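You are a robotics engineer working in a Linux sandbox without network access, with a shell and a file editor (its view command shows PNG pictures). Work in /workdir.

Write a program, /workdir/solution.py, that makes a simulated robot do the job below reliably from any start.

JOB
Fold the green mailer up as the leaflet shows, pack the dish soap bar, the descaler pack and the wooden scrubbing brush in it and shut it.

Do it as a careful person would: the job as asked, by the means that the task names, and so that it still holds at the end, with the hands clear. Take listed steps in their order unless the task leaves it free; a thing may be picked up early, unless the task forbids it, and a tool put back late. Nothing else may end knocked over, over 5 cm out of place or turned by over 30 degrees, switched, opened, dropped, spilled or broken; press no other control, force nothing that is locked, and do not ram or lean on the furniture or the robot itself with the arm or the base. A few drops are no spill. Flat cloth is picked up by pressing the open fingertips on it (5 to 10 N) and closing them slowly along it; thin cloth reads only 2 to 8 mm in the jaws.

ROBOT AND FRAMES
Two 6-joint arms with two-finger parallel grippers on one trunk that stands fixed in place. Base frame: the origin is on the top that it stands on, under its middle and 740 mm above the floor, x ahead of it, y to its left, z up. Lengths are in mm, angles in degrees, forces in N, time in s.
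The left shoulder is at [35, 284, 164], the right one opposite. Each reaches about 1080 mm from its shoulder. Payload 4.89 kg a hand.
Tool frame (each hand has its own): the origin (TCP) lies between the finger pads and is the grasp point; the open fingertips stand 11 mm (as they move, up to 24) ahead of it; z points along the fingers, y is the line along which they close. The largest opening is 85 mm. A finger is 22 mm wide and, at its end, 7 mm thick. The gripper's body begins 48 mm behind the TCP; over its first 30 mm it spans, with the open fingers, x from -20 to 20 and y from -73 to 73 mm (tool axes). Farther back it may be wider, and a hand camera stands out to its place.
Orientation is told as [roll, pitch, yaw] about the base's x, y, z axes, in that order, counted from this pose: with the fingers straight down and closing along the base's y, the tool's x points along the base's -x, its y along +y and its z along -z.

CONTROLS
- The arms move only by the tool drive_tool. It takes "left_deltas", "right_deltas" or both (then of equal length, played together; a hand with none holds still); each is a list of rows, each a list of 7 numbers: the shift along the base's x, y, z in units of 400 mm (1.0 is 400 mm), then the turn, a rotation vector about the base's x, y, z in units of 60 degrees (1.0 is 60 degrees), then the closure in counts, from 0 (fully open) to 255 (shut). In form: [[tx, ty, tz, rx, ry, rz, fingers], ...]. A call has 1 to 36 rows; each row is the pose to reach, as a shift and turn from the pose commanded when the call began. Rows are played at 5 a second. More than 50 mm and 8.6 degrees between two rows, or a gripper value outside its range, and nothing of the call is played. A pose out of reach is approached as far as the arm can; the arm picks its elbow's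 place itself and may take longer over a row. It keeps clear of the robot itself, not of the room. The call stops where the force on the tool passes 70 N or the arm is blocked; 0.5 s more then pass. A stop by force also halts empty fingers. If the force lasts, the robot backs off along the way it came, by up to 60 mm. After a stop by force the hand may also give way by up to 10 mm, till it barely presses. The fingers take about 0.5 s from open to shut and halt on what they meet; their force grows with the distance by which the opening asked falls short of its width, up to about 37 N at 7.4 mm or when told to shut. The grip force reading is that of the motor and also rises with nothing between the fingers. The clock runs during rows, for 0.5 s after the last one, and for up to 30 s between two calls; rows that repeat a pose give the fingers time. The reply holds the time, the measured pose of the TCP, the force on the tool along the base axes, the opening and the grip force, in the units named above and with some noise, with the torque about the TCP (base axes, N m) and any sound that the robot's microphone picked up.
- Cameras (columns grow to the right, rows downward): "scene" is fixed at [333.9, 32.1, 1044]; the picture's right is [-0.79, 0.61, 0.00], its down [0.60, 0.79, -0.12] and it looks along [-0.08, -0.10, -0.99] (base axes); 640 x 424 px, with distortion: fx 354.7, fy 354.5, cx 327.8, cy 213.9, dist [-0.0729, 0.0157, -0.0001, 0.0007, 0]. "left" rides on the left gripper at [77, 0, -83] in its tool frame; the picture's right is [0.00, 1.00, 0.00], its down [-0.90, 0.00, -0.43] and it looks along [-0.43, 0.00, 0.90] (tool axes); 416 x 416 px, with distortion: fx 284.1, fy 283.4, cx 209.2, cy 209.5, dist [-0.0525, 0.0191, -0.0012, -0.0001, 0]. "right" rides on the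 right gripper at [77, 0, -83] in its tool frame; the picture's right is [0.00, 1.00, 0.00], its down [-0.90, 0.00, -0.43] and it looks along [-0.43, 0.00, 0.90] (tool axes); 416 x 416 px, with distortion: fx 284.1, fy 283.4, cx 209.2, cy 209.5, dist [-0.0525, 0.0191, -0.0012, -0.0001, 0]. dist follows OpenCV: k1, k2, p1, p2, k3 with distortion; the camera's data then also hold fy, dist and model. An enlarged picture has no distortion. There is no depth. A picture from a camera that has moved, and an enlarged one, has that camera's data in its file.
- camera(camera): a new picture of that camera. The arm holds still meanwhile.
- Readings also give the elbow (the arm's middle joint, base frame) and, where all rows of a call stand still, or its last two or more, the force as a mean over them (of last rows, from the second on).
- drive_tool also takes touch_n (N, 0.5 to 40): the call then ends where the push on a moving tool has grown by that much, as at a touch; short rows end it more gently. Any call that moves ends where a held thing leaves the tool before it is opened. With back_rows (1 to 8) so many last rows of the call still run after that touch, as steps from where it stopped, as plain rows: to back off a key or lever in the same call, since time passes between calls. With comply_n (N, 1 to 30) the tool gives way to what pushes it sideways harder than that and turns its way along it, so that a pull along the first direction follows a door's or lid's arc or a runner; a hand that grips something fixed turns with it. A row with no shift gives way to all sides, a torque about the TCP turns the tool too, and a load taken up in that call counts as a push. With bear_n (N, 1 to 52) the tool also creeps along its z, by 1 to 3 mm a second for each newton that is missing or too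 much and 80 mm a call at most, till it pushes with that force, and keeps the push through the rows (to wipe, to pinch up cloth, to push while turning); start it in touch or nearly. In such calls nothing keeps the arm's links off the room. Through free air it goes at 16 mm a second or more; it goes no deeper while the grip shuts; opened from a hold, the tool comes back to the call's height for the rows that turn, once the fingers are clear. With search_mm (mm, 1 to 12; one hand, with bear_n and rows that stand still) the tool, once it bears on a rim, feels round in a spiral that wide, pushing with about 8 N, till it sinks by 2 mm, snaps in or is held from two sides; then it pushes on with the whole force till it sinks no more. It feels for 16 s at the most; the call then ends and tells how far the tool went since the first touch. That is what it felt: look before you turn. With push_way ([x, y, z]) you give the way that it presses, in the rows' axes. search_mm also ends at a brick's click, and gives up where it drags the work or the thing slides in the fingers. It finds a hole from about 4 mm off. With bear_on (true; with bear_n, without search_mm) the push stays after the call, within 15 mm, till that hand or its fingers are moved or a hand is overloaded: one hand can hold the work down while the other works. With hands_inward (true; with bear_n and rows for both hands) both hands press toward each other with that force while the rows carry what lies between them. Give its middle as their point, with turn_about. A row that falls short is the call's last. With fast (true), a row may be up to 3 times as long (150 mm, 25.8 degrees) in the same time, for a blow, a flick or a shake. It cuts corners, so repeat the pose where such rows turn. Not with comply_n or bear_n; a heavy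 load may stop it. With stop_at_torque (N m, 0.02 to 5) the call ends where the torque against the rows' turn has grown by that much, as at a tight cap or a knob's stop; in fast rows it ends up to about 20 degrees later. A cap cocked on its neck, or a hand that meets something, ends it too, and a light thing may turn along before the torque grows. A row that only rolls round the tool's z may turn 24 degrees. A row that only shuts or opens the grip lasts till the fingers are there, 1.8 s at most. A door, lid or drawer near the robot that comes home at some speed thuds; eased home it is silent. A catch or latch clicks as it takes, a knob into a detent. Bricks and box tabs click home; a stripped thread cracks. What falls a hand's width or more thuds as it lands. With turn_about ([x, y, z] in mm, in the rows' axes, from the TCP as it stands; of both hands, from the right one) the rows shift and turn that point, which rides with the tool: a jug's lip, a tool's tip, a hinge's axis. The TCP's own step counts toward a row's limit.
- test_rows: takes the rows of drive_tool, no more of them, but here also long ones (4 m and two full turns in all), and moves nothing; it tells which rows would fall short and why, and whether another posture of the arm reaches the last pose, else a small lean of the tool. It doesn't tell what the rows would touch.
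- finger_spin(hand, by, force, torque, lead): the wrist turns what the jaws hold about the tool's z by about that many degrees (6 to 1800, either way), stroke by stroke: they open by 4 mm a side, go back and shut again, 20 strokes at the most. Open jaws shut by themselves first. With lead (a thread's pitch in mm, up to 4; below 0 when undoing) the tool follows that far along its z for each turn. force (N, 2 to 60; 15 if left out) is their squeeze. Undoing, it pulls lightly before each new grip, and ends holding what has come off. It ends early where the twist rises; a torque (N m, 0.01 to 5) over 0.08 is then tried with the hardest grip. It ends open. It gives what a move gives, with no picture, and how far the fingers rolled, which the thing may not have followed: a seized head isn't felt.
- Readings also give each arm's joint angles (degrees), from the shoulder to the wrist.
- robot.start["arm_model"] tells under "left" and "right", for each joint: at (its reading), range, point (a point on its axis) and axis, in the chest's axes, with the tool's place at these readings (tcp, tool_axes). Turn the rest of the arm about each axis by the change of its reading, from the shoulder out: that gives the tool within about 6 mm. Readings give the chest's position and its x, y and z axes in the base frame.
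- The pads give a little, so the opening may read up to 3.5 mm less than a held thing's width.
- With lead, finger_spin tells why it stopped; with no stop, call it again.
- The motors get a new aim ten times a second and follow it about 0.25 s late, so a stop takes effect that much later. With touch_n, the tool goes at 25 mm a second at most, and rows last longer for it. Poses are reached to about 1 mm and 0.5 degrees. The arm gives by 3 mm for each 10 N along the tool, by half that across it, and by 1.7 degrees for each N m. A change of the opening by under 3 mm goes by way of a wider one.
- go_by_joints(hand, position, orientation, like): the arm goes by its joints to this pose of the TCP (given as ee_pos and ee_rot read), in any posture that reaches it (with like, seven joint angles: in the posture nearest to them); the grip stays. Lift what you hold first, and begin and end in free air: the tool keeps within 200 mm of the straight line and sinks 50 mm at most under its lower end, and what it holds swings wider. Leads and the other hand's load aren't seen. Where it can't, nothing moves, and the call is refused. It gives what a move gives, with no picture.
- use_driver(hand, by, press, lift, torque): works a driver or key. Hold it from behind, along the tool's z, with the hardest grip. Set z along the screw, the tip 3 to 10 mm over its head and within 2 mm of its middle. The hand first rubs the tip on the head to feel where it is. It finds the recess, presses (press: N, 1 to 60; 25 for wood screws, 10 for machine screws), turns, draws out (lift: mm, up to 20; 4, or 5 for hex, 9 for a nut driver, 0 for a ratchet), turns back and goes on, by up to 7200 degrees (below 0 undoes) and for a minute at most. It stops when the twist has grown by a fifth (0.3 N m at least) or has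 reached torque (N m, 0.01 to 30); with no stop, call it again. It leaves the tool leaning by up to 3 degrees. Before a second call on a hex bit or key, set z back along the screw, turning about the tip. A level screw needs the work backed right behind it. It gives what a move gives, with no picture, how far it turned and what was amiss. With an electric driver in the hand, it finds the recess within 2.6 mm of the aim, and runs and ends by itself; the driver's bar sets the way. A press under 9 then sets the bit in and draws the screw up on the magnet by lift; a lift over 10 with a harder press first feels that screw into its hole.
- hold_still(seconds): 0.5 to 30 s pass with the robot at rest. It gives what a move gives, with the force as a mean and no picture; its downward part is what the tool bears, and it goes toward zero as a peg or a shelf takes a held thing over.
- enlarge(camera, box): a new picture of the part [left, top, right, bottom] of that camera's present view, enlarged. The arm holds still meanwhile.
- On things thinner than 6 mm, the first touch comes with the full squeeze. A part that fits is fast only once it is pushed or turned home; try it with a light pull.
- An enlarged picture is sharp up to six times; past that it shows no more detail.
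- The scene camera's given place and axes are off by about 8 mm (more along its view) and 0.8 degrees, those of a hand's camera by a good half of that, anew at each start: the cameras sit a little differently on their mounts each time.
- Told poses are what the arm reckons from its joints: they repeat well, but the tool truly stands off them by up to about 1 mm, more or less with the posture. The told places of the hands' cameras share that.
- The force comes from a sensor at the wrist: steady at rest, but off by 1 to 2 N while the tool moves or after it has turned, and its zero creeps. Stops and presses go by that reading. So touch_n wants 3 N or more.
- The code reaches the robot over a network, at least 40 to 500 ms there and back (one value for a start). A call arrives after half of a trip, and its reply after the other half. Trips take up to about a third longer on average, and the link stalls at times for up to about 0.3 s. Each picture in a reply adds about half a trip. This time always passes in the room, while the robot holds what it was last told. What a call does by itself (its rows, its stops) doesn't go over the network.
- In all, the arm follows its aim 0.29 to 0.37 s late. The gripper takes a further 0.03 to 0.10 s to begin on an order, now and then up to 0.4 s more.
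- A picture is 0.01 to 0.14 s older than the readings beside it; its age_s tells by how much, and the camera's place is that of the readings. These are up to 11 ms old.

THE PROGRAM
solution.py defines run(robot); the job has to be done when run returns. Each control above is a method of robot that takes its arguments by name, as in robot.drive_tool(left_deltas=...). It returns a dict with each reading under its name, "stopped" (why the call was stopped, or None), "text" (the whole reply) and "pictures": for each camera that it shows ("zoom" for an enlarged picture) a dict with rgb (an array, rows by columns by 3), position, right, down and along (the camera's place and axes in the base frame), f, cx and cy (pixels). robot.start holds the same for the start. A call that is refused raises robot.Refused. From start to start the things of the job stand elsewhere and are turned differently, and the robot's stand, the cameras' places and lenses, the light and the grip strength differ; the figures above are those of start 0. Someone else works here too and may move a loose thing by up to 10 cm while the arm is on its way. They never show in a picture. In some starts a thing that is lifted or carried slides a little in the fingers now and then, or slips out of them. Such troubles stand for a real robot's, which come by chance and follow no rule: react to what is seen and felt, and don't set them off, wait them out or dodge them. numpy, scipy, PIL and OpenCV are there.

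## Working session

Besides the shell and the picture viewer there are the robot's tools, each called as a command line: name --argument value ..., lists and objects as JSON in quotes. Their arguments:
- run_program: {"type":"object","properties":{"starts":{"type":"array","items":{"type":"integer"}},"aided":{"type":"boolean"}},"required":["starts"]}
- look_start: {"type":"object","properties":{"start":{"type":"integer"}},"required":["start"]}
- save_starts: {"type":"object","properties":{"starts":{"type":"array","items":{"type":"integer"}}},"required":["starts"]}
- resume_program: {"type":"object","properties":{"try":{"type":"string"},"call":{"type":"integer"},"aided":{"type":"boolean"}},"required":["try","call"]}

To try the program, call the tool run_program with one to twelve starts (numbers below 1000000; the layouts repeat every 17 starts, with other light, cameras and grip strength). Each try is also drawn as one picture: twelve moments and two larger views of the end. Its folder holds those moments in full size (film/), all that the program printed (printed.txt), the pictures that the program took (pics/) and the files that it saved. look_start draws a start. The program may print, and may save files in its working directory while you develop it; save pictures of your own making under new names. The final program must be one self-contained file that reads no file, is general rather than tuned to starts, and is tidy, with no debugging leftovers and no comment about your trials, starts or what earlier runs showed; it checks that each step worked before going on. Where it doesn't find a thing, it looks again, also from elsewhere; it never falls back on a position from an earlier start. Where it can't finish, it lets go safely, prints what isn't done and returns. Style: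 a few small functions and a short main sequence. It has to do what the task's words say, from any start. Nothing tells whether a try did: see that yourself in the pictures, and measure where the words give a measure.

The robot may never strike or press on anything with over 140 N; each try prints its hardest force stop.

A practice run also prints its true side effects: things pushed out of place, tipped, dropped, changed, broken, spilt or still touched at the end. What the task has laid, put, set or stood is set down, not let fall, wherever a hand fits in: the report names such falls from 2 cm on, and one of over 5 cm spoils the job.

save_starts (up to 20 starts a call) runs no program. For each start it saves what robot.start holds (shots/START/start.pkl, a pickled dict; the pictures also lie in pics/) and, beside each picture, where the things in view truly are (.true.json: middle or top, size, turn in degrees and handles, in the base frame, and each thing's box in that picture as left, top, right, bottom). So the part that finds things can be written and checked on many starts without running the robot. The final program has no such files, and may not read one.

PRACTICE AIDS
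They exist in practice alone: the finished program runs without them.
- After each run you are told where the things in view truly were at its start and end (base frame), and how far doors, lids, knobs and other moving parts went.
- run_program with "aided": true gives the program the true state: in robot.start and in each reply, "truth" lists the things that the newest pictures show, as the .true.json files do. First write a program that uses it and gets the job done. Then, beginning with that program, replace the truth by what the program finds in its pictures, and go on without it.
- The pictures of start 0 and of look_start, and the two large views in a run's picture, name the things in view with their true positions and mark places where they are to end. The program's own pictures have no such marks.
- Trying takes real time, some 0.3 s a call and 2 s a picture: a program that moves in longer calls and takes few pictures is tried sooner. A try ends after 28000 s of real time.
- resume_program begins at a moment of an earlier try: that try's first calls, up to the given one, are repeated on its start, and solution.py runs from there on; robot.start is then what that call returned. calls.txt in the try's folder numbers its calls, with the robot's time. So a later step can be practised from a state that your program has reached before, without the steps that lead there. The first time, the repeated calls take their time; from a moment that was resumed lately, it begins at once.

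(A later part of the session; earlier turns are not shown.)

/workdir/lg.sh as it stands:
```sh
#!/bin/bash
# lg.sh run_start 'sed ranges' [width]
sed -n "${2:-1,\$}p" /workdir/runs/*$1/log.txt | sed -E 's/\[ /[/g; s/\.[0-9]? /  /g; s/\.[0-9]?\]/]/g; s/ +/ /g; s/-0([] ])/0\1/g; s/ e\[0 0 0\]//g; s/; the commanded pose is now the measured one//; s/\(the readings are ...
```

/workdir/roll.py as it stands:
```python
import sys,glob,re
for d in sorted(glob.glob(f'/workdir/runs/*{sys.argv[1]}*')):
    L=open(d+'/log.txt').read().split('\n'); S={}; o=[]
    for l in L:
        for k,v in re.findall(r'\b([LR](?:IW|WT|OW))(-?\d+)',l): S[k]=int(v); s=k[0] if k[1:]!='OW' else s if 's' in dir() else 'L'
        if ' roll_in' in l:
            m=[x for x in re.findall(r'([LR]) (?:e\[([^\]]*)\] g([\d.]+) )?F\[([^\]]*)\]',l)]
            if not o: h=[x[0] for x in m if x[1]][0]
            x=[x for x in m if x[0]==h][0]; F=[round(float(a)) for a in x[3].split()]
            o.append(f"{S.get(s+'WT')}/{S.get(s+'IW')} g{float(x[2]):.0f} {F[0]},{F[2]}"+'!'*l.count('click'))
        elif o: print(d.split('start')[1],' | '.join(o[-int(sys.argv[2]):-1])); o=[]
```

run_program --starts '[13612,2229,40001,40005,40006,40009,40010,40011,40012,40017]' --aided true

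```text
start 13612: the program ran to its end; ended at 696 s after 258 calls; force stops 0; side effects: none; picture: runs/044_start13612/film.png
truly, at the start (base frame, mm): green mailer middle [218.0, -169.0, 2.0], turned 56.0 degrees; dish soap bar middle [268.0, 202.0, 18.0], turned 59.0 degrees; green mailer inside top [215.0, -166.0, 3.0], turned 56.0 degrees; descaler pack middle [149.0, 283.0, 18.0], turned 54.0 degrees; wooden scrubbing brush middle [209.0, 243.0, 19.0], turned 53.0 degrees; green mailer right front ear middle [360.0, -117.0, 2.0], turned to -0.0 degrees (shut 90.0, open 0.0); green mailer right inner wall middle [329.0, -3.0, 2.0], turned to 0.0 degrees (shut 90.0, open 0.0); green mailer right wall top middle [310.0, -31.0, 2.0], turned to -0.0 degrees (shut 90.0, open 0.0); green mailer right outer wall middle [290.0, -60.0, 2.0], turned to -0.0 degrees (shut 90.0, open 0.0); green mailer front wall middle [293.0, -219.0, 2.0], turned to 0.0 degrees (shut 90.0, open 0.0)
truly, at the end (base frame, mm): green mailer left wall top middle [228.0, -189.0, 64.0], turned to 92.2 degrees (shut 90.0, open 0.0); green mailer left outer wall middle [228.0, -192.0, 33.0], turned to 89.6 degrees (shut 90.0, open 0.0); green mailer left lid wing middle [228.0, -181.0, 39.0], turned to 89.0 degrees (shut 90.0, open 0.0); green mailer left inner wall middle [229.0, -185.0, 33.0], turned to 87.1 degrees (shut 90.0, open 0.0); green mailer right wall top middle [233.0, 1.0, 64.0], turned to 91.9 degrees (shut 90.0, open 0.0); bread board middle [209.0, 243.0, 5.0], turned 56.0 degrees; green mailer front wall middle [290.0, -95.0, 33.0], turned to 89.1 degrees (shut 90.0, open 0.0); green mailer tuck flap middle [287.0, -95.0, 32.0], turned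 to 88.5 degrees (shut 90.0, open 0.0); green mailer right outer wall middle [233.0, 5.0, 33.0], turned to 89.6 degrees (shut 90.0, open 0.0); green mailer lid middle [230.0, -94.0, 62.0], turned to 91.1 degrees (shut 90.0, open 0.0); green mailer right lid wing middle [232.0, -7.0, 39.0], turned to 89.0 degrees (shut 90.0, open 0.0); green mailer right inner wall middle [233.0, -3.0, 33.0], turned to 87.4 degrees (shut 90.0, open 0.0); green mailer back wall middle [172.0, -93.0, 33.0], turned to 91.2 degrees (shut 90.0, open 0.0)
truly, parts that move: green mailer right front ear turns from 90 (shut) to 0 (open) degrees: -0 at the start, -21.7 to 161.6 on the way, 89.5 at the end; green mailer right inner wall turns from 90 (shut) to 0 (open) degrees: 0 at the start, 0 to 108.8 on the way, 87.4 at the end; green mailer right wall top turns from 90 (shut) to 0 (open) degrees: -0 at the start, -0 to 94.1 on the way, 91.9 at the end; green mailer right outer wall turns from 90 (shut) to 0 (open) degrees: -0 at the start, -0.2 to 90.6 on the way, 89.6 at the end; green mailer front wall turns from 90 (shut) to 0 (open) degrees: 0 at the start, 0 to 144.2 on the way, 89.1 at the end; green mailer left front ear turns from 90 (shut) to 0 (open) degrees: -0 at the start, -21.7 to 159.9 on the way, 89.5 at the end; green mailer back wall turns from 90 (shut) to 0 (open) degrees: -0 at the start, -0.1 to 139.1 on the way, 91.2 at the end; green mailer lid turns from 90 (shut) to 0 (open) degrees: -0 at the start, -7.6 to 91.1 on the way, 91.1 at the end

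start 2229: the program ran to its end; ended at 715 s after 259 calls; force stops 0; side effects: none; picture: runs/044_start2229/film.png
truly, at the start (base frame, mm): green mailer middle [18.0, 212.0, 2.0], turned -70.0 degrees; dish soap bar middle [136.0, -255.0, 18.0], turned -64.0 degrees; green mailer inside top [22.0, 213.0, 3.0], turned -70.0 degrees; descaler pack middle [269.0, -199.0, 18.0], turned -69.0 degrees; wooden scrubbing brush middle [202.0, -227.0, 19.0], turned -70.0 degrees; mailer leaflet middle [511.0, 52.0, 133.0], turned -107.0 degrees; green mailer tuck flap middle [267.0, 302.0, 2.0], turned to -0.0 degrees (shut 90.0, open 0.0); green mailer lid middle [187.0, 273.0, 2.0], turned to -0.0 degrees (shut 90.0, open 0.0)
truly, at the end (base frame, mm): mailer leaflet middle [511.0, 52.0, 133.0], turned -107.0 degrees; bread board middle [202.0, -227.0, 5.0], turned -67.0 degrees; green mailer front wall middle [291.0, 97.0, 33.0], turned to 89.1 degrees (shut 90.0, open 0.0); green mailer lid middle [231.0, 95.0, 62.0], turned to 90.9 degrees (shut 90.0, open 0.0); green mailer left outer wall middle [235.0, -3.0, 33.0], turned to 89.6 degrees (shut 90.0, open 0.0); green mailer back wall middle [173.0, 93.0, 33.0], turned to 91.2 degrees (shut 90.0, open 0.0)
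truly, parts that move: green mailer tuck flap turns from 90 (shut) to 0 (open) degrees: -0 at the start, -28.1 to 113.3 on the way, 88.7 at the end; green mailer lid turns from 90 (shut) to 0 (open) degrees: -0 at the start, -8.8 to 90.9 on the way, 90.9 at the end; green mailer back wall turns from 90 (shut) to 0 (open) degrees: -0 at the start, -0.1 to 138.8 on the way, 91.2 at the end; green mailer right back ear turns from 90 (shut) to 0 (open) degrees: 0 at the start, -1.2 to 161.7 on the way, 89.5 at the end; green mailer left lid wing turns from 90 (shut) to 0 (open) degrees: 0 at the start, 0 to 95.6 on the way, 89 at the end; green mailer left back ear turns from 90 (shut) to 0 (open) degrees: 0 at the start, -6.5 to 158.4 on the way, 89.5 at the end; green mailer right outer wall turns from 90 (shut) to 0 (open) degrees: -0 at the start, -0 to 90.5 on the way, 89.6 at the end; green mailer left outer wall turns from 90 (shut) to 0 (open) degrees: -0 at the start, -0.2 to 90.5 on the way, 89.6 at the end

start 40001: the program ran to its end; ended at 798 s after 269 calls; force stops 1, the hardest at 70 N; side effects: none; picture: runs/044_start40001/film.png
truly, at the start (base frame, mm): green mailer middle [260.0, -187.0, 2.0], turned 123.0 degrees; dish soap bar middle [246.0, 117.0, 18.0], turned -16.0 degrees; green mailer inside top [257.0, -189.0, 3.0], turned 123.0 degrees; descaler pack middle [293.0, 253.0, 18.0], turned -21.0 degrees; wooden scrubbing brush middle [269.0, 185.0, 19.0], turned -22.0 degrees; green mailer left front ear middle [402.0, -239.0, 2.0], turned to -0.0 degrees (shut 90.0, open 0.0); green mailer left inner wall middle [370.0, -353.0, 2.0], turned to 0.0 degrees (shut 90.0, open 0.0); green mailer front wall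 middle [336.0, -137.0, 2.0], turned to 0.0 degrees (shut 90.0, open 0.0); green mailer left wall top middle [351.0, -324.0, 2.0], turned to 0.0 degrees (shut 90.0, open 0.0); green mailer left outer wall middle [332.0, -295.0, 2.0], turned to -0.0 degrees (shut 90.0, open 0.0); bread board middle [269.0, 185.0, 5.0], turned -19.0 degrees; green mailer left back ear middle [253.0, -337.0, 2.0], turned to 0.0 degrees (shut 90.0, open 0.0); green mailer right front ear middle [268.0, -37.0, 2.0], turned to -0.0 degrees (shut 90.0, open 0.0)
truly, at the end (base frame, mm): bread board middle [269.0, 185.0, 5.0], turned -19.0 degrees; green mailer left wall top middle [230.0, -190.0, 64.0], turned to 92.9 degrees (shut 90.0, open 0.0); green mailer left outer wall middle [230.0, -193.0, 33.0], turned to 89.6 degrees (shut 90.0, open 0.0); green mailer left lid wing middle [230.0, -182.0, 39.0], turned to 89.0 degrees (shut 90.0, open 0.0); green mailer left inner wall middle [230.0, -186.0, 33.0], turned to 86.4 degrees (shut 90.0, open 0.0); green mailer right wall top middle [236.0, 1.0, 64.0], turned to 92.5 degrees (shut 90.0, open 0.0); green mailer front wall middle [293.0, -97.0, 33.0], turned to 89.1 degrees (shut 90.0, open 0.0); green mailer tuck flap middle [290.0, -96.0, 32.0], turned to 88.5 degrees (shut 90.0, open 0.0); green mailer lid middle [233.0, -95.0, 62.0], turned to 91.1 degrees (shut 90.0, open 0.0); green mailer right outer wall middle [236.0, 4.0, 33.0], turned to 89.6 degrees (shut 90.0, open 0.0); green mailer right lid wing middle [236.0, -7.0, 39.0], turned to 89.0 degrees (shut 90.0, open 0.0); green mailer right inner wall middle [236.0, -3.0, 33.0], turned to 86.8 degrees (shut 90.0, open 0.0); green mailer back wall middle [175.0, -93.0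, 33.0], turned to 91.2 degrees (shut 90.0, open 0.0)
truly, parts that move: green mailer left front ear turns from 90 (shut) to 0 (open) degrees: -0 at the start, -21.8 to 161.2 on the way, 89.5 at the end; green mailer left inner wall turns from 90 (shut) to 0 (open) degrees: 0 at the start, 0 to 110.3 on the way, 86.4 at the end; green mailer front wall turns from 90 (shut) to 0 (open) degrees: 0 at the start, 0 to 144.3 on the way, 89.1 at the end; green mailer left wall top turns from 90 (shut) to 0 (open) degrees: 0 at the start, 0 to 98.5 on the way, 92.9 at the end; green mailer left outer wall turns from 90 (shut) to 0 (open) degrees: -0 at the start, -0 to 90.5 on the way, 89.6 at the end; green mailer left back ear turns from 90 (shut) to 0 (open) degrees: 0 at the start, -1.1 to 160.8 on the way, 89.5 at the end; green mailer right front ear turns from 90 (shut) to 0 (open) degrees: -0 at the start, -21.8 to 159.4 on the way, 89.5 at the end; green mailer back wall turns from 90 (shut) to 0 (open) degrees: -0 at the start, -0.1 to 138.9 on the way, 91.2 at the end
Trying again: a hand was held up on its way.

start 40005: the program ran to its end; ended at 756 s after 267 calls; force stops 0; side effects: none; picture: runs/044_start40005/film.png
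truly, at the start (base frame, mm): green mailer middle [96.0, -198.0, 2.0], turned 57.0 degrees; dish soap bar middle [207.0, 333.0, 18.0], turned -165.0 degrees; green mailer inside top [92.0, -195.0, 3.0], turned 57.0 degrees; descaler pack middle [237.0, 191.0, 18.0], turned -170.0 degrees; wooden scrubbing brush middle [222.0, 262.0, 19.0], turned -171.0 degrees; bread board middle [222.0, 262.0, 5.0], turned -168.0 degrees
truly, at the end (base frame, mm): green mailer middle [231.0, -95.0, 2.0], turned 88.0 degrees; dish soap bar middle [231.0, -42.0, 12.0], turned 177.0 degrees; green mailer inside top [227.0, -95.0, 3.0], turned 88.0 degrees; descaler pack middle [237.0, 172.0, 18.0], turned 179.0 degrees; wooden scrubbing brush middle [225.0, 231.0, 19.0], turned 148.0 degrees; bread board middle [223.0, 255.0, 5.0], turned -168.0 degrees; green mailer right outer wall middle [234.0, 3.0, 33.0], turned to 89.6 degrees (shut 90.0, open 0.0); green mailer right wall top middle [234.0, 0.0, 64.0], turned to 93.4 degrees (shut 90.0, open 0.0); green mailer right lid wing middle [190.0, -5.0, 123.0], turned to 86.4 degrees (shut 90.0, open 0.0); green mailer front wall middle [290.0, -97.0, 33.0], turned to 89.7 degrees (shut 90.0, open 0.0); green mailer back wall middle [169.0, -93.0, 33.0], turned to 85.0 degrees (shut 90.0, open 0.0); green mailer lid middle [164.0, -93.0, 122.0], turned to 2.4 degrees (shut 90.0, open 0.0); green mailer tuck flap middle [162.0, -93.0, 207.0], turned to 3.5 degrees (shut 90.0, open 0.0); green mailer left lid wing middle [185.0, -182.0, 123.0], turned to 86.9 degrees (shut 90.0, open 0.0); green mailer left wall top middle [228.0, -190.0, 64.0], turned to 92.9 degrees (shut 90.0, open 0.0); green mailer left outer wall middle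 [228.0, -194.0, 33.0], turned to 89.6 degrees (shut 90.0, open 0.0)
truly, parts that move: green mailer right outer wall turns from 90 (shut) to 0 (open) degrees: -0 at the start, -0.2 to 90.5 on the way, 89.6 at the end; green mailer right wall top turns from 90 (shut) to 0 (open) degrees: 0 at the start, 0 to 95.6 on the way, 93.4 at the end; green mailer right back ear turns from 90 (shut) to 0 (open) degrees: 0 at the start, -6.6 to 158.8 on the way, 89.5 at the end; green mailer right inner wall turns from 90 (shut) to 0 (open) degrees: 0 at the start, 0 to 107.3 on the way, 85.9 at the end; green mailer right front ear turns from 90 (shut) to 0 (open) degrees: -0 at the start, -19.6 to 161.7 on the way, 89.5 at the end; green mailer back wall turns from 90 (shut) to 0 (open) degrees: -0 at the start, -0.1 to 138.9 on the way, 85 at the end; green mailer front wall turns from 90 (shut) to 0 (open) degrees: 0 at the start, 0 to 143.4 on the way, 89.7 at the end; green mailer lid turns from 90 (shut) to 0 (open) degrees: -0 at the start, -0 to 16.3 on the way, 2.4 at the end
Trying again: the descaler pack was not gripped.
Trying again: the descaler pack was not gripped.
Trying again: the descaler pack was not gripped.
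Trying again: the descaler pack was not gripped.
Trying again: the descaler pack was not gripped.
not done: pack the descaler pack the descaler pack was not gripped

start 40006: the program ran to its end; ended at 766 s after 256 calls; force stops 0; side effects: none; picture: runs/044_start40006/film.png
truly, at the start (base frame, mm): green mailer middle [240.0, -248.0, 2.0], turned 99.0 degrees; dish soap bar middle [277.0, 278.0, 18.0], turned 177.0 degrees; green mailer inside top [236.0, -249.0, 3.0], turned 99.0 degrees; descaler pack middle [263.0, 135.0, 18.0], turned 172.0 degrees; wooden scrubbing brush middle [270.0, 206.0, 19.0], turned 171.0 degrees; green mailer front wall middle [329.0, -234.0, 2.0], turned to 0.0 degrees (shut 90.0, open 0.0); green mailer left front ear middle [348.0, -353.0, 2.0], turned to -0.0 degrees (shut 90.0, open 0.0); green mailer right front ear middle [309.0, -114.0, 2.0], turned to -0.0 degrees (shut 90.0, open 0.0); green mailer left outer wall middle [261.0, -376.0, 2.0], turned to -0.0 degrees (shut 90.0, open 0.0); bread board middle [270.0, 206.0, 5.0], turned 174.0 degrees; green mailer left wall top middle [266.0, -411.0, 2.0], turned to 0.0 degrees (shut 90.0, open 0.0); green mailer right outer wall middle [219.0, -120.0, 2.0], turned to -0.0 degrees (shut 90.0, open 0.0); green mailer left inner wall middle [272.0, -445.0, 2.0], turned to 0.0 degrees (shut 90.0, open 0.0)
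truly, at the end (base frame, mm): green mailer middle [231.0, -96.0, 2.0], turned 88.0 degrees; bread board middle [270.0, 207.0, 5.0], turned 174.0 degrees; green mailer left wall top middle [228.0, -191.0, 64.0], turned to 92.0 degrees (shut 90.0, open 0.0); green mailer left front ear middle [262.0, -192.0, 32.0], turned to 89.5 degrees (shut 90.0, open 0.0); green mailer left outer wall middle [228.0, -194.0, 33.0], turned to 89.6 degrees (shut 90.0, open 0.0); green mailer left lid wing middle [228.0, -183.0, 39.0], turned to 89.0 degrees (shut 90.0, open 0.0); green mailer left inner wall middle [228.0, -187.0, 33.0], turned to 87.4 degrees (shut 90.0, open 0.0); green mailer right wall top middle [234.0, -1.0, 64.0], turned to 92.0 degrees (shut 90.0, open 0.0); green mailer front wall middle [291.0, -98.0, 33.0], turned to 88.3 degrees (shut 90.0, open 0.0); green mailer tuck flap middle [287.0, -98.0, 32.0], turned to 88.8 degrees (shut 90.0, open 0.0); green mailer lid middle [231.0, -96.0, 62.0], turned to 90.8 degrees (shut 90.0, open 0.0); green mailer right outer wall middle [234.0, 3.0, 33.0], turned to 89.6 degrees (shut 90.0, open 0.0); green mailer right lid wing middle [233.0, -9.0, 39.0], turned to 89.0 degrees (shut 90.0, open 0.0); green mailer right inner wall middle [234.0, -5.0, 33.0], turned to 87.4 degrees (shut 90.0, open 0.0); green mailer back wall middle [173.0, -94.0, 33.0], turned to 91.2 degrees (shut 90.0, open 0.0)
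truly, parts that move: green mailer front wall turns from 90 (shut) to 0 (open) degrees: 0 at the start, 0 to 142.8 on the way, 88.3 at the end; green mailer left front ear turns from 90 (shut) to 0 (open) degrees: -0 at the start, -17.9 to 164.3 on the way, 89.5 at the end; green mailer right front ear turns from 90 (shut) to 0 (open) degrees: -0 at the start, -17.9 to 162.4 on the way, 89.5 at the end; green mailer left outer wall turns from 90 (shut) to 0 (open) degrees: -0 at the start, -0.1 to 90.5 on the way, 89.6 at the end; green mailer left wall top turns from 90 (shut) to 0 (open) degrees: 0 at the start, 0 to 97.4 on the way, 92 at the end; green mailer right outer wall turns from 90 (shut) to 0 (open) degrees: -0 at the start, -0.2 to 90.6 on the way, 89.6 at the end; green mailer left inner wall turns from 90 (shut) to 0 (open) degrees: 0 at the start, 0 to 109.2 on the way, 87.4 at the end; green mailer back wall turns from 90 (shut) to 0 (open) degrees: -0 at the start, -0.1 to 139.2 on the way, 91.2 at the end

start 40009: the program ran to its end; ended at 757 s after 274 calls; force stops 0; side effects: none; picture: runs/044_start40009/film.png
truly, at the start (base frame, mm): green mailer middle [274.0, -239.0, 2.0], turned 70.0 degrees; dish soap bar middle [283.0, 239.0, 18.0], turned 142.0 degrees; green mailer inside top [270.0, -237.0, 3.0], turned 70.0 degrees; descaler pack middle [188.0, 130.0, 18.0], turned 137.0 degrees; wooden scrubbing brush middle [235.0, 185.0, 19.0], turned 136.0 degrees; green mailer right front ear middle [400.0, -156.0, 2.0], turned to -0.0 degrees (shut 90.0, open 0.0); green mailer front wall middle [358.0, -270.0, 2.0], turned to 0.0 degrees (shut 90.0, open 0.0); green mailer left front ear middle [315.0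, -383.0, 2.0], turned to -0.0 degrees (shut 90.0, open 0.0); green mailer right outer wall middle [319.0, -117.0, 2.0], turned to -0.0 degrees (shut 90.0, open 0.0); green mailer right wall top middle [331.0, -84.0, 2.0], turned to 0.0 degrees (shut 90.0, open 0.0); green mailer right inner wall middle [343.0, -52.0, 2.0], turned to 0.0 degrees (shut 90.0, open 0.0); bread board middle [235.0, 185.0, 5.0], turned 139.0 degrees; green mailer left outer wall middle [228.0, -360.0, 2.0], turned to -0.0 degrees (shut 90.0, open 0.0); green mailer left wall top middle [216.0, -393.0, 2.0], turned to 0.0 degrees (shut 90.0, open 0.0); green mailer right back ear middle [232.0, -94.0, 2.0], turned to 0.0 degrees (shut 90.0, open 0.0); green mailer back wall middle [189.0, -207.0, 2.0], turned to -0.0 degrees (shut 90.0, open 0.0)
truly, at the end (base frame, mm): green mailer left wall top middle [229.0, -190.0, 64.0], turned to 93.5 degrees (shut 90.0, open 0.0); bread board middle [238.0, 189.0, 5.0], turned 138.0 degrees; green mailer left outer wall middle [228.0, -193.0, 33.0], turned to 89.6 degrees (shut 90.0, open 0.0); green mailer left lid wing middle [228.0, -182.0, 39.0], turned to 89.0 degrees (shut 90.0, open 0.0); green mailer left inner wall middle [229.0, -186.0, 33.0], turned to 85.8 degrees (shut 90.0, open 0.0); green mailer right wall top middle [234.0, 1.0, 64.0], turned to 92.6 degrees (shut 90.0, open 0.0); green mailer front wall middle [291.0, -96.0, 33.0], turned to 89.1 degrees (shut 90.0, open 0.0); green mailer tuck flap middle [288.0, -96.0, 32.0], turned to 88.6 degrees (shut 90.0, open 0.0); green mailer lid middle [231.0, -95.0, 62.0], turned to 91.0 degrees (shut 90.0, open 0.0); green mailer right outer wall middle [234.0, 4.0, 33.0], turned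 to 89.6 degrees (shut 90.0, open 0.0); green mailer right lid wing middle [233.0, -7.0, 39.0], turned to 89.0 degrees (shut 90.0, open 0.0); green mailer right inner wall middle [234.0, -3.0, 33.0], turned to 86.8 degrees (shut 90.0, open 0.0); green mailer back wall middle [173.0, -93.0, 33.0], turned to 91.2 degrees (shut 90.0, open 0.0)
truly, parts that move: green mailer right front ear turns from 90 (shut) to 0 (open) degrees: -0 at the start, -18.8 to 162 on the way, 89.5 at the end; green mailer front wall turns from 90 (shut) to 0 (open) degrees: 0 at the start, 0 to 143.2 on the way, 89.1 at the end; green mailer left front ear turns from 90 (shut) to 0 (open) degrees: -0 at the start, -18.8 to 162.1 on the way, 89.5 at the end; green mailer right outer wall turns from 90 (shut) to 0 (open) degrees: -0 at the start, -0.2 to 90.5 on the way, 89.6 at the end; green mailer right wall top turns from 90 (shut) to 0 (open) degrees: 0 at the start, 0 to 95.3 on the way, 92.6 at the end; green mailer right inner wall turns from 90 (shut) to 0 (open) degrees: 0 at the start, 0 to 109.3 on the way, 86.8 at the end; green mailer left outer wall turns from 90 (shut) to 0 (open) degrees: -0 at the start, -0 to 90.5 on the way, 89.6 at the end; green mailer left wall top turns from 90 (shut) to 0 (open) degrees: 0 at the start, 0 to 97.9 on the way, 93.5 at the end
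Trying again: the descaler pack slipped out.

start 40010: the program ran to its end; ended at 710 s after 258 calls; force stops 0; side effects: none; picture: runs/044_start40010/film.png
truly, at the start (base frame, mm): green mailer middle [177.0, -123.0, 2.0], turned 128.0 degrees; dish soap bar middle [208.0, 160.0, 18.0], turned -53.0 degrees; green mailer inside top [174.0, -125.0, 3.0], turned 128.0 degrees; descaler pack middle [328.0, 240.0, 18.0], turned -58.0 degrees; wooden scrubbing brush middle [268.0, 200.0, 19.0], turned -59.0 degrees; green mailer left front ear middle [322.0, -165.0, 2.0], turned to -0.0 degrees (shut 90.0, open 0.0)
truly, at the end (base frame, mm): bread board middle [268.0, 200.0, 5.0], turned -56.0 degrees; green mailer left wall top middle [228.0, -190.0, 64.0], turned to 93.5 degrees (shut 90.0, open 0.0); green mailer left outer wall middle [228.0, -193.0, 33.0], turned to 89.6 degrees (shut 90.0, open 0.0); green mailer left lid wing middle [228.0, -182.0, 39.0], turned to 89.0 degrees (shut 90.0, open 0.0); green mailer left inner wall middle [228.0, -186.0, 33.0], turned to 85.9 degrees (shut 90.0, open 0.0); green mailer right wall top middle [234.0, 0.0, 64.0], turned to 92.5 degrees (shut 90.0, open 0.0); green mailer front wall middle [290.0, -97.0, 33.0], turned to 88.9 degrees (shut 90.0, open 0.0); green mailer tuck flap middle [287.0, -97.0, 32.0], turned to 88.5 degrees (shut 90.0, open 0.0); green mailer lid middle [230.0, -95.0, 62.0], turned to 91.1 degrees (shut 90.0, open 0.0); green mailer right outer wall middle [234.0, 3.0, 33.0], turned to 89.6 degrees (shut 90.0, open 0.0); green mailer right lid wing middle [233.0, -8.0, 39.0], turned to 89.0 degrees (shut 90.0, open 0.0); green mailer right inner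 wall middle [233.0, -4.0, 33.0], turned to 86.9 degrees (shut 90.0, open 0.0); green mailer back wall middle [172.0, -93.0, 33.0], turned to 91.2 degrees (shut 90.0, open 0.0)
truly, parts that move: green mailer left front ear turns from 90 (shut) to 0 (open) degrees: -0 at the start, -20.9 to 161.6 on the way, 89.5 at the end; green mailer left inner wall turns from 90 (shut) to 0 (open) degrees: 0 at the start, 0 to 108.7 on the way, 85.9 at the end; green mailer left wall top turns from 90 (shut) to 0 (open) degrees: 0 at the start, 0 to 96.4 on the way, 93.5 at the end; green mailer left outer wall turns from 90 (shut) to 0 (open) degrees: -0 at the start, -0 to 90.5 on the way, 89.6 at the end; green mailer back wall turns from 90 (shut) to 0 (open) degrees: -0 at the start, -0.1 to 139.4 on the way, 91.2 at the end; green mailer front wall turns from 90 (shut) to 0 (open) degrees: 0 at the start, 0 to 143.9 on the way, 88.9 at the end; green mailer left back ear turns from 90 (shut) to 0 (open) degrees: 0 at the start, -1.1 to 160.7 on the way, 89.5 at the end; green mailer lid turns from 90 (shut) to 0 (open) degrees: -0 at the start, -8.3 to 91.1 on the way, 91.1 at the end

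start 40011: the program ran to its end; ended at 758 s after 260 calls; force stops 0; side effects: none; picture: runs/044_start40011/film.png
truly, at the start (base frame, mm): green mailer middle [276.0, -243.0, 2.0], turned 88.0 degrees; dish soap bar middle [136.0, 128.0, 18.0], turned -13.0 degrees; green mailer inside top [272.0, -243.0, 3.0], turned 88.0 degrees; descaler pack middle [175.0, 267.0, 18.0], turned -18.0 degrees; wooden scrubbing brush middle [156.0, 198.0, 19.0], turned -19.0 degrees; green mailer left front ear middle [360.0, -368.0, 2.0], turned to -0.0 degrees (shut 90.0, open 0.0); green mailer front wall middle [367.0, -247.0, 2.0], turned to 0.0 degrees (shut 90.0, open 0.0); green mailer right inner wall middle [285.0, -44.0, 2.0], turned to 0.0 degrees (shut 90.0, open 0.0); green mailer right front ear middle [371.0, -126.0, 2.0], turned to -0.0 degrees (shut 90.0, open 0.0); bread board middle [156.0, 198.0, 5.0], turned -16.0 degrees; green mailer left outer wall middle [271.0, -373.0, 2.0], turned to -0.0 degrees (shut 90.0, open 0.0); green mailer right wall top middle [283.0, -78.0, 2.0], turned to 0.0 degrees (shut 90.0, open 0.0)
truly, at the end (base frame, mm): green mailer left wall top middle [227.0, -190.0, 64.0], turned to 92.9 degrees (shut 90.0, open 0.0); green mailer left outer wall middle [227.0, -193.0, 33.0], turned to 89.6 degrees (shut 90.0, open 0.0); green mailer left lid wing middle [226.0, -182.0, 39.0], turned to 89.0 degrees (shut 90.0, open 0.0); green mailer left inner wall middle [227.0, -186.0, 33.0], turned to 86.4 degrees (shut 90.0, open 0.0); green mailer right wall top middle [235.0, 0.0, 64.0], turned to 92.6 degrees (shut 90.0, open 0.0); green mailer front wall middle [290.0, -97.0, 33.0], turned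 to 89.1 degrees (shut 90.0, open 0.0); green mailer tuck flap middle [287.0, -97.0, 32.0], turned to 88.5 degrees (shut 90.0, open 0.0); green mailer right outer wall middle [235.0, 4.0, 33.0], turned to 89.6 degrees (shut 90.0, open 0.0); green mailer lid middle [230.0, -95.0, 62.0], turned to 91.1 degrees (shut 90.0, open 0.0); green mailer right lid wing middle [234.0, -7.0, 39.0], turned to 89.0 degrees (shut 90.0, open 0.0); green mailer right inner wall middle [235.0, -3.0, 33.0], turned to 86.7 degrees (shut 90.0, open 0.0); bread board middle [156.0, 198.0, 5.0], turned -16.0 degrees; green mailer back wall middle [172.0, -92.0, 33.0], turned to 91.2 degrees (shut 90.0, open 0.0)
truly, parts that move: green mailer left front ear turns from 90 (shut) to 0 (open) degrees: -0 at the start, -19.8 to 162.5 on the way, 89.5 at the end; green mailer front wall turns from 90 (shut) to 0 (open) degrees: 0 at the start, 0 to 143.5 on the way, 89.1 at the end; green mailer right inner wall turns from 90 (shut) to 0 (open) degrees: 0 at the start, 0 to 108.5 on the way, 86.7 at the end; green mailer right front ear turns from 90 (shut) to 0 (open) degrees: -0 at the start, -19.8 to 160.7 on the way, 89.5 at the end; green mailer left outer wall turns from 90 (shut) to 0 (open) degrees: -0 at the start, -0 to 90.6 on the way, 89.6 at the end; green mailer right wall top turns from 90 (shut) to 0 (open) degrees: 0 at the start, 0 to 96.3 on the way, 92.6 at the end; green mailer left wall top turns from 90 (shut) to 0 (open) degrees: 0 at the start, 0 to 98.9 on the way, 92.9 at the end; green mailer left inner wall turns from 90 (shut) to 0 (open) degrees: 0 at the start, 0 to 108.8 on the way, 86.4 at the end

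start 40012: the program ran to its end; ended at 782 s after 273 calls; force stops 0; side effects: none; picture: runs/044_start40012/film.png
truly, at the start (base frame, mm): green mailer middle [180.0, -98.0, 2.0], turned 111.0 degrees; dish soap bar middle [262.0, 300.0, 18.0], turned 171.0 degrees; green mailer inside top [176.0, -99.0, 3.0], turned 111.0 degrees; descaler pack middle [232.0, 159.0, 18.0], turned 166.0 degrees; wooden scrubbing brush middle [247.0, 230.0, 19.0], turned 165.0 degrees; green mailer left front ear middle [306.0, -180.0, 2.0], turned to -0.0 degrees (shut 90.0, open 0.0); green mailer front wall middle [264.0, -66.0, 2.0], turned to 0.0 degrees (shut 90.0, open 0.0); green mailer right front ear middle [221.0, 47.0, 2.0], turned to -0.0 degrees (shut 90.0, open 0.0)
truly, at the end (base frame, mm): green mailer middle [232.0, -94.0, 2.0], turned 88.0 degrees; green mailer left wall top middle [229.0, -189.0, 64.0], turned to 93.0 degrees (shut 90.0, open 0.0); bread board middle [247.0, 230.0, 5.0], turned 168.0 degrees; green mailer left outer wall middle [229.0, -193.0, 33.0], turned to 89.6 degrees (shut 90.0, open 0.0); green mailer left lid wing middle [229.0, -181.0, 39.0], turned to 89.0 degrees (shut 90.0, open 0.0); green mailer left inner wall middle [229.0, -185.0, 33.0], turned to 86.3 degrees (shut 90.0, open 0.0); green mailer right wall top middle [235.0, 1.0, 64.0], turned to 92.6 degrees (shut 90.0, open 0.0); green mailer front wall middle [292.0, -96.0, 33.0], turned to 88.9 degrees (shut 90.0, open 0.0); green mailer tuck flap middle [288.0, -96.0, 32.0], turned to 88.5 degrees (shut 90.0, open 0.0); green mailer right outer wall middle [235.0, 4.0, 33.0], turned to 89.6 degrees (shut 90.0, open 0.0); green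 mailer lid middle [232.0, -94.0, 62.0], turned to 91.1 degrees (shut 90.0, open 0.0); green mailer right lid wing middle [234.0, -7.0, 39.0], turned to 89.0 degrees (shut 90.0, open 0.0); green mailer right inner wall middle [235.0, -3.0, 33.0], turned to 86.7 degrees (shut 90.0, open 0.0); green mailer back wall middle [174.0, -92.0, 33.0], turned to 91.2 degrees (shut 90.0, open 0.0)
truly, parts that move: green mailer left front ear turns from 90 (shut) to 0 (open) degrees: -0 at the start, -18.9 to 161.9 on the way, 89.5 at the end; green mailer front wall turns from 90 (shut) to 0 (open) degrees: 0 at the start, 0 to 143.2 on the way, 88.9 at the end; green mailer right front ear turns from 90 (shut) to 0 (open) degrees: -0 at the start, -18.9 to 161.7 on the way, 89.5 at the end; green mailer left inner wall turns from 90 (shut) to 0 (open) degrees: 0 at the start, 0 to 110.1 on the way, 86.3 at the end; green mailer left wall top turns from 90 (shut) to 0 (open) degrees: 0 at the start, 0 to 98.9 on the way, 93 at the end; green mailer left outer wall turns from 90 (shut) to 0 (open) degrees: -0 at the start, -0 to 90.4 on the way, 89.6 at the end; green mailer back wall turns from 90 (shut) to 0 (open) degrees: -0 at the start, -0.1 to 139 on the way, 91.2 at the end; green mailer right outer wall turns from 90 (shut) to 0 (open) degrees: -0 at the start, -0.2 to 90.5 on the way, 89.6 at the end
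Trying again: the descaler pack slipped out.

start 40017: the program ran to its end; ended at 742 s after 257 calls; force stops 0; side effects: none; picture: runs/044_start40017/film.png
truly, at the start (base frame, mm): green mailer middle [273.0, -128.0, 2.0], turned 81.0 degrees; dish soap bar middle [120.0, 227.0, 18.0], turned -86.0 degrees; green mailer inside top [269.0, -127.0, 3.0], turned 81.0 degrees; descaler pack middle [264.0, 228.0, 18.0], turned -91.0 degrees; wooden scrubbing brush middle [192.0, 227.0, 19.0], turned -92.0 degrees; green mailer front wall middle [362.0, -142.0, 2.0], turned to 0.0 degrees (shut 90.0, open 0.0); green mailer left front ear middle [342.0, -262.0, 2.0], turned to -0.0 degrees (shut 90.0, open 0.0); green mailer right front ear middle [380.0, -22.0, 2.0], turned to -0.0 degrees (shut 90.0, open 0.0)
truly, at the end (base frame, mm): green mailer left wall top middle [229.0, -189.0, 64.0], turned to 93.0 degrees (shut 90.0, open 0.0); green mailer left lid wing middle [229.0, -181.0, 39.0], turned to 89.0 degrees (shut 90.0, open 0.0); green mailer left outer wall middle [229.0, -192.0, 33.0], turned to 89.6 degrees (shut 90.0, open 0.0); green mailer left inner wall middle [229.0, -185.0, 33.0], turned to 86.3 degrees (shut 90.0, open 0.0); green mailer right wall top middle [234.0, 2.0, 64.0], turned to 92.5 degrees (shut 90.0, open 0.0); green mailer front wall middle [291.0, -95.0, 33.0], turned to 88.9 degrees (shut 90.0, open 0.0); green mailer tuck flap middle [288.0, -95.0, 33.0], turned to 89.1 degrees (shut 90.0, open 0.0); bread board middle [192.0, 227.0, 5.0], turned -89.0 degrees; green mailer right outer wall middle [234.0, 5.0, 33.0], turned to 89.6 degrees (shut 90.0, open 0.0); green mailer lid middle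 [231.0, -94.0, 63.0], turned to 90.5 degrees (shut 90.0, open 0.0); green mailer right lid wing middle [234.0, -6.0, 39.0], turned to 89.0 degrees (shut 90.0, open 0.0); green mailer right inner wall middle [234.0, -2.0, 33.0], turned to 86.9 degrees (shut 90.0, open 0.0); green mailer back wall middle [173.0, -92.0, 33.0], turned to 91.2 degrees (shut 90.0, open 0.0)
truly, parts that move: green mailer front wall turns from 90 (shut) to 0 (open) degrees: 0 at the start, 0 to 144.3 on the way, 88.9 at the end; green mailer left front ear turns from 90 (shut) to 0 (open) degrees: -0 at the start, -21.8 to 160.1 on the way, 89.5 at the end; green mailer right front ear turns from 90 (shut) to 0 (open) degrees: -0 at the start, -21.8 to 160.6 on the way, 89.5 at the end; green mailer left wall top turns from 90 (shut) to 0 (open) degrees: 0 at the start, 0 to 96.4 on the way, 93 at the end; green mailer left inner wall turns from 90 (shut) to 0 (open) degrees: 0 at the start, 0 to 109.1 on the way, 86.3 at the end; green mailer left outer wall turns from 90 (shut) to 0 (open) degrees: -0 at the start, -0 to 90.4 on the way, 89.6 at the end; green mailer back wall turns from 90 (shut) to 0 (open) degrees: -0 at the start, -0.1 to 139.2 on the way, 91.2 at the end; green mailer left back ear turns from 90 (shut) to 0 (open) degrees: 0 at the start, -1.2 to 163.2 on the way, 89.5 at the end
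```

```bash
cd /workdir; python sum.py 044_; grep -c thud runs/044*/log.txt | grep -v ':0'; python roll.py 044_ 9
```

```text
044_start2229 END [56 2 12] [-55 8 12] [-1 5 13] 90.9 88.7 89.0 89.0
044_start13612 END [59 3 12] [-59 0 12] [-1 1 13] 91.1 88.5 89.0 89.0
044_start40001 1#10 row 4 (left hand): the force on the tool passed its limit at 70 N ; 1#10 FAIL Trying again: a hand was held up on its way. ; 6#120 see mailer [4.7, 0.0, 1.0] ; 10#192 see mailer [0.2, -3.1, 0.2] ; 11#210 see mailer [0.4, -3.1, 0.2] ; END [54 7 12] [-55 5 12] [-1 9 13] 91.1 88.5 89.0 89.0
044_start40005 7#147 see mailer [-0.2, 4.3, -0.6] ; 10#172 see bar [-1.2, -2.1, -8.3] ; 11#197 FAIL Trying again: the descaler pack was not gripped. ; 11#211 FAIL Trying again: the descaler pack was not gripped. ; 11#225 FAIL Trying again: the descaler pack was not gripped. ; 11#239 FAIL Trying again: the descaler pack was not gripped. ; 11#253 FAIL Trying again: the descaler pack was not gripped. ; 11#267 FAIL the descaler pack was not gripped
044_start40006 6#109 see mailer [0.6, 5.1, 1.3] ; 7#141 see mailer [0.1, 4.7, 0.6] ; 10#181 see bar [3.3, 0.3, 2.4] ; END [58 6 12] [-56 3 12] [ 0 4 13] 90.8 88.8 89.0 89.0
044_start40009 6#107 see mailer [2.7, 3.9, 1.0] ; 7#139 see mailer [0.3, 4.3, 0.0] ; 11#187 row 1 (left hand): the held thing left the tool ; 11#191 row 1 (left hand): the held thing left the tool ; 11#192 FAIL Trying again: the descaler pack slipped out. ; 11#199 see pack [3.1, -1.0, 0.4] ; END [58 2 12] [-58 3 12] [-1 3 13] 91.0 88.6 89.0 89.0
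044_start40010 7#138 see mailer [-0.1, 3.7, 0.4] ; END [57 3 12] [-60 4 12] [-2 3 13] 91.1 88.5 89.0 89.0
044_start40011 6#107 see mailer [-1.3, 3.6, 0.5] ; 7#139 see mailer [-0.2, 3.4, 0.3] ; 10#166 see bar [-0.6, 6.8, -0.3] ; 10#179 see bar [0.6, -1.2, 2.8] ; END [59 -4 12] [-60 6 12] [-1 3 13] 91.1 88.5 89.0 89.0
044_start40012 6#108 see mailer [-0.9, 3.5, 0.5] ; 7#140 see mailer [-0.4, 3.3, 0.3] ; 11#190 row 10 (left hand): the held thing left the tool ; 11#192 FAIL Trying again: the descaler pack slipped out. ; END [52 1 12] [-54 3 12] [-2 5 13] 91.1 88.5 89.0 89.0
044_start40017 END [52 2 12] [-56 6 12] [-3 5 13] 90.5 89.1 89.0 89.0
13612 69/110 g17 -5,-2 | 71/103 g14 -2,-4 | 71/108 g11 -5,-4 | 71/108 g11 -4,12 | 80/100 g10 -5,15!! | 80/100 g10 -1,26 | 80/100 g0 -3,-3 | 93/88 g0 -4,28
13612 70/109 g17 5,3 | 70/109 g14 4,4 | 70/109 g11 -1,3 | 70/109 g11 4,19 | 80/100 g10 5,22!! | 80/100 g9 9,33 | 80/100 g0 3,4 | 93/87 g0 12,31
2229 73/98 g17 0,2 | 73/98 g16 -3,0 | 73/102 g14 -6,1 | 69/106 g13 -7,4 | 69/110 g10 -7,17 | 80/100 g10 -5,28!! | 80/100 g0 0,3 | 95/86 g0 0,25
2229 70/107 g14 -1,-4 | 70/107 g14 -2,-4 | 70/107 g11 -3,-1 | 70/107 g11 2,15 | 80/100 g10 0,10!! | 80/100 g10 2,22 | 80/100 g0 -2,-4 | 94/86 g0 5,20
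40001 73/101 g14 -7,4 | 73/101 g14 -11,1 | 70/105 g13 -11,5 | 70/105 g12 -14,4 | 70/110 g10 -12,12 | 80/101 g10 -10,32!! | 80/101 g0 -7,6 | 94/86 g0 -6,27
40001 70/107 g12 -8,-4 | 70/107 g14 -8,-5 | 70/107 g12 -10,-5 | 70/107 g11 -4,10 | 70/109 g10 -6,18 | 80/100 g10 -3,28!! | 80/100 g0 -8,-4 | 94/86 g0 -1,21
40005 71/102 g13 -3,9 | 71/102 g14 -5,7 | 71/107 g12 -7,8 | 71/109 g10 -10,14 | 78/102 g10 -7,29 | 81/99 g10 -3,48!! | 81/99 g0 -2,9 | 95/86 g0 -1,31
40005 70/105 g17 1,1 | 70/105 g13 1,-1 | 70/107 g11 1,1 | 70/107 g11 6,15 | 81/99 g10 5,28!! | 81/99 g10 8,38 | 81/99 g0 1,0 | 94/86 g0 9,26
40006 73/101 g28 1,6 | 73/101 g14 -1,5 | 70/106 g12 -2,6 | 70/108 g11 -6,8 | 70/108 g10 -4,20 | 80/100 g10 -1,26!! | 80/100 g0 1,7 | 94/86 g0 5,29
40006 72/106 g17 0,1 | 72/106 g14 -1,0 | 72/108 g11 0,0 | 72/108 g11 3,14 | 69/110 g10 3,13 | 80/100 g10 5,18!! | 80/100 g0 0,1 | 93/87 g0 8,27
40009 70/106 g15 -7,-3 | 70/106 g15 -8,-3 | 70/106 g12 -12,-3 | 70/108 g11 -15,8 | 80/100 g10 -12,11!! | 80/100 g10 -10,22 | 80/100 g0 -3,-3 | 95/86 g0 -3,21
40009 70/109 g17 0,1 | 70/109 g14 0,1 | 70/109 g11 -1,1 | 70/109 g11 3,16 | 82/99 g10 4,19!! | 82/99 g10 4,25 | 82/99 g0 0,1 | 94/86 g0 7,26
40010 72/99 g20 -6,4 | 72/99 g15 -4,-3 | 70/107 g12 -5,-4 | 70/107 g10 -10,5 | 80/100 g10 -6,16!! | 80/100 g10 -4,28 | 80/100 g0 -1,-1 | 95/86 g0 0,22
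40010 71/107 g17 1,-3 | 71/107 g14 1,-3 | 71/107 g11 0,-3 | 71/107 g11 4,10 | 81/100 g10 6,17!! | 81/100 g10 7,27 | 81/100 g0 1,-2 | 94/86 g0 9,24
40011 70/106 g14 1,2 | 70/106 g14 -2,2 | 70/106 g12 -5,3 | 70/109 g11 -4,12 | 80/100 g10 -2,28!! | 80/100 g10 -1,44 | 80/98 g0 1,4 | 95/86 g0 1,26
40011 70/108 g18 -1,3 | 70/108 g14 -2,4 | 70/108 g11 -3,3 | 70/108 g11 1,17 | 81/99 g10 5,30!! | 81/99 g10 8,46 | 81/97 g0 -1,3 | 94/86 g0 6,28
40012 70/105 g14 0,1 | 70/105 g14 -2,1 | 70/105 g12 -5,2 | 70/108 g12 -4,17 | 70/110 g10 -3,20 | 81/100 g9 -2,28!! | 81/100 g0 2,1 | 95/86 g0 4,24
40012 71/105 g14 -3,-4 | 71/105 g14 -4,-4 | 71/108 g11 -4,-4 | 71/108 g11 0,9 | 82/99 g9 0,11!! | 82/99 g9 2,23 | 82/99 g0 -3,-3 | 94/86 g0 5,24
40017 70/106 g15 0,1 | 70/106 g15 -3,1 | 70/106 g12 -7,2 | 70/109 g10 -11,6 | 80/100 g10 -6,25!! | 80/100 g10 -2,36 | 80/100 g0 0,3 | 95/86 g0 9,14
40017 71/106 g17 -2,-9 | 71/106 g14 -2,-10 | 71/106 g11 -2,-9 | 71/106 g11 1,4 | 81/99 g10 4,11!! | 81/99 g10 7,24 | 81/99 g0 -2,-9 | 94/86 g0 4,15
```

```bash
cd /workdir; cp -r dev dev_bak044; ./lg.sh 044_start40005 '/^#170/,/^#178/' 170 | sed 's/ R .*|/ |/; s/\["stopped.*//'; ./lg.sh 044_start40005 '/^#189/,/^#211/' 170 | sed 's/ R .*|/ |/; s/\["stopped.*//' | grep -v -E 'let_go|view'; ./lg.sh 044_start40001 '/== 0/,/^#12/' 170; grep -E "SEE" runs/044_start40001/log.txt | head -3;  ./lg.sh 044_start40009 '/^#185/,/^#192/' 170 | sed 's/ R .*|/ |/; s/\["stopped.*//'
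```

```text
#170 view<look left |
 SEE mailer 0,132 [230,2 -94,4] 177,7 err [-0,6 -0,8] -0,3 
== 10 pack the dish soap bar @170
#171 fly<view L g83 F[0 0 0] |
#172 view<seen left |
 SEE bar 0,126 [209,2 332,1] 6,7 err [-1,2 -2,1] -8,3 
#173 fly<view L g83 F[1 -1 0] |
#174 view<seen left |
 SEE bar 0,256 [207,2 333, ] 14,6 err [-0, -0,2] -0,4 
#175 fly<pick L g70 F[2 -5 0] |
#176 lower<pick L e[0 0 10] g70 F[0 0 1] | 
#177 pick<pack L g70 F[0 0 0] |
#178 pick<pack L g47 F[0 1 0] | board[223,255,4],-168,0 pack[238,186,17],-170,0 bar[210,333,19],-172,2 brush[223,256,18],-171,0
 SEE pack 0,248 [236,9 172,7] -1,4 err [0,7 0,1] -0,4 
 SEE pack 0,265 [237,1 172,4] -1,5 err [0,4 -0,1] -0,5 
#193 fly<pick L g66 F[0 0 0] |
#194 lower<pick L e[0 0 29] g66 F[0 0 1 ] | 
#195 pick<pack L g66 F[0 0 -1] |
#196 pick<pack L g28 F[0 0 0] |
#197 pick<pack L g2 F[0 0 0] |
 FAIL Trying again: the descaler pack was not gripped.
 SEE mailer 0,130 [230,5 -94,1] 177,6 err [-0,9 -0,5] -0,4 
 SEE pack 0,243 [237, 172,6] -1,3 err [0,6 0, ] -0,3 
 SEE pack 0,268 [237,5 172,4] -1,5 err [0,4 -0,5] -0,5 
#207 fly<pick L g66 F[0 0 0] |
#208 lower<pick L e[0 0 29] g66 F[0 0 1] | 
#209 pick<pack L g66 F[0 0 0] |
#210 pick<pack L e[0 0 0 ] g28 F[0 0 0] |
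#211 pick<pack L g2 F[0 0 0] |
== 0 find the mailer @0
#1 find_blank scene |
#2 fly<view L g85 F[3 -6 -4] R g50 F[0 0 0] |
#3 view<find_blank left |
#4 fly<view L g85 F[2 -4 -2] R g50 F[0 0 0] |
#5 view<find_blank left |
#6 fly<view L g85 F[0 1 1] R g50 F[0 0 0] |
#7 view<find_blank left |
 SEE mailer 0,116 [258,3 -186,6] 213,9 err [-1,3 -1,2] 0,9 [0,48, 4,03, 1,75, -0,02, -0,06, 0,11]
== 1 bring it within reach @7
#8 fly<hold_down L e[0 0 0 ] g0 F[0 0 0] R g50 F[6 -2 -4] |
#9 hold_down<stand_up L e[0 0 14] g0 F[9 -4 33] R e[0 0 1] g50 F[6 -2 0] |
#10 stand_up<bring L F[1 1 1] R e[0 -5 1] g50 F[6 -2 -4 ] | mailer[258,-190,2],124,0 ['stopped in row 4 (left hand): the force on the tool passed its limit at 70 N ']
 FAIL Trying again: a hand was held up on its way.
#11 let_go L e[0 0 -1] g19 F[0 0 -1] R F[6 -2 -4] |
#12 let_go L F[0 0 -1] R g70 F[6 -1 -5] |
  SEE mailer 0,116 [ 258,3 -186,6] 213,9 err [-1,3 -1,2] 0,9 [0,48, 4,03, 1,75, -0,02, -0,06, 0,11]
  SEE mailer 0,119 [ 255,8 -188,6] 214,0 err [-1,6 -1,6] -0,0 [0,58, 3,7, 1,92, -0,04, -0,05, 0,13]
  SEE mailer 0,120 [ 234,7 -184,8] 169,9 err [ 1,  -1,1] -0,1 
#185 fly<pick L g66 F[0 1 0] |
#186 lower<pick L e[0 0 12] g60 F[1 4 22] | board[237,188,4],138,0 pack[189,133,17],136,0 brush[236,187,18],135,0 
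#187 pick<pack L e[0 0 -9] g66 F[0 0 0] | pack[190,135,18],136,0 ['stopped in row 1 (left hand): the held thing left the tool']
#188 pick<pack L e[0 1 -1] g66 F[0 0 0] |
#189 pick<pack L e[0 0 -1] g42 F[1 0 -1] | pack[187,133,19],136,0
#190 fly<put L e[0 0 -1] g28 F[0 -1 0] | pack[275,85,13],11,7
#191 put<pack L e[194 -48 -25] g28 F[0 -1 0] | ['stopped in row 1 (left hand): the held thing left the tool']
#192 put<pack L g28 F[1 -1 0] |
```

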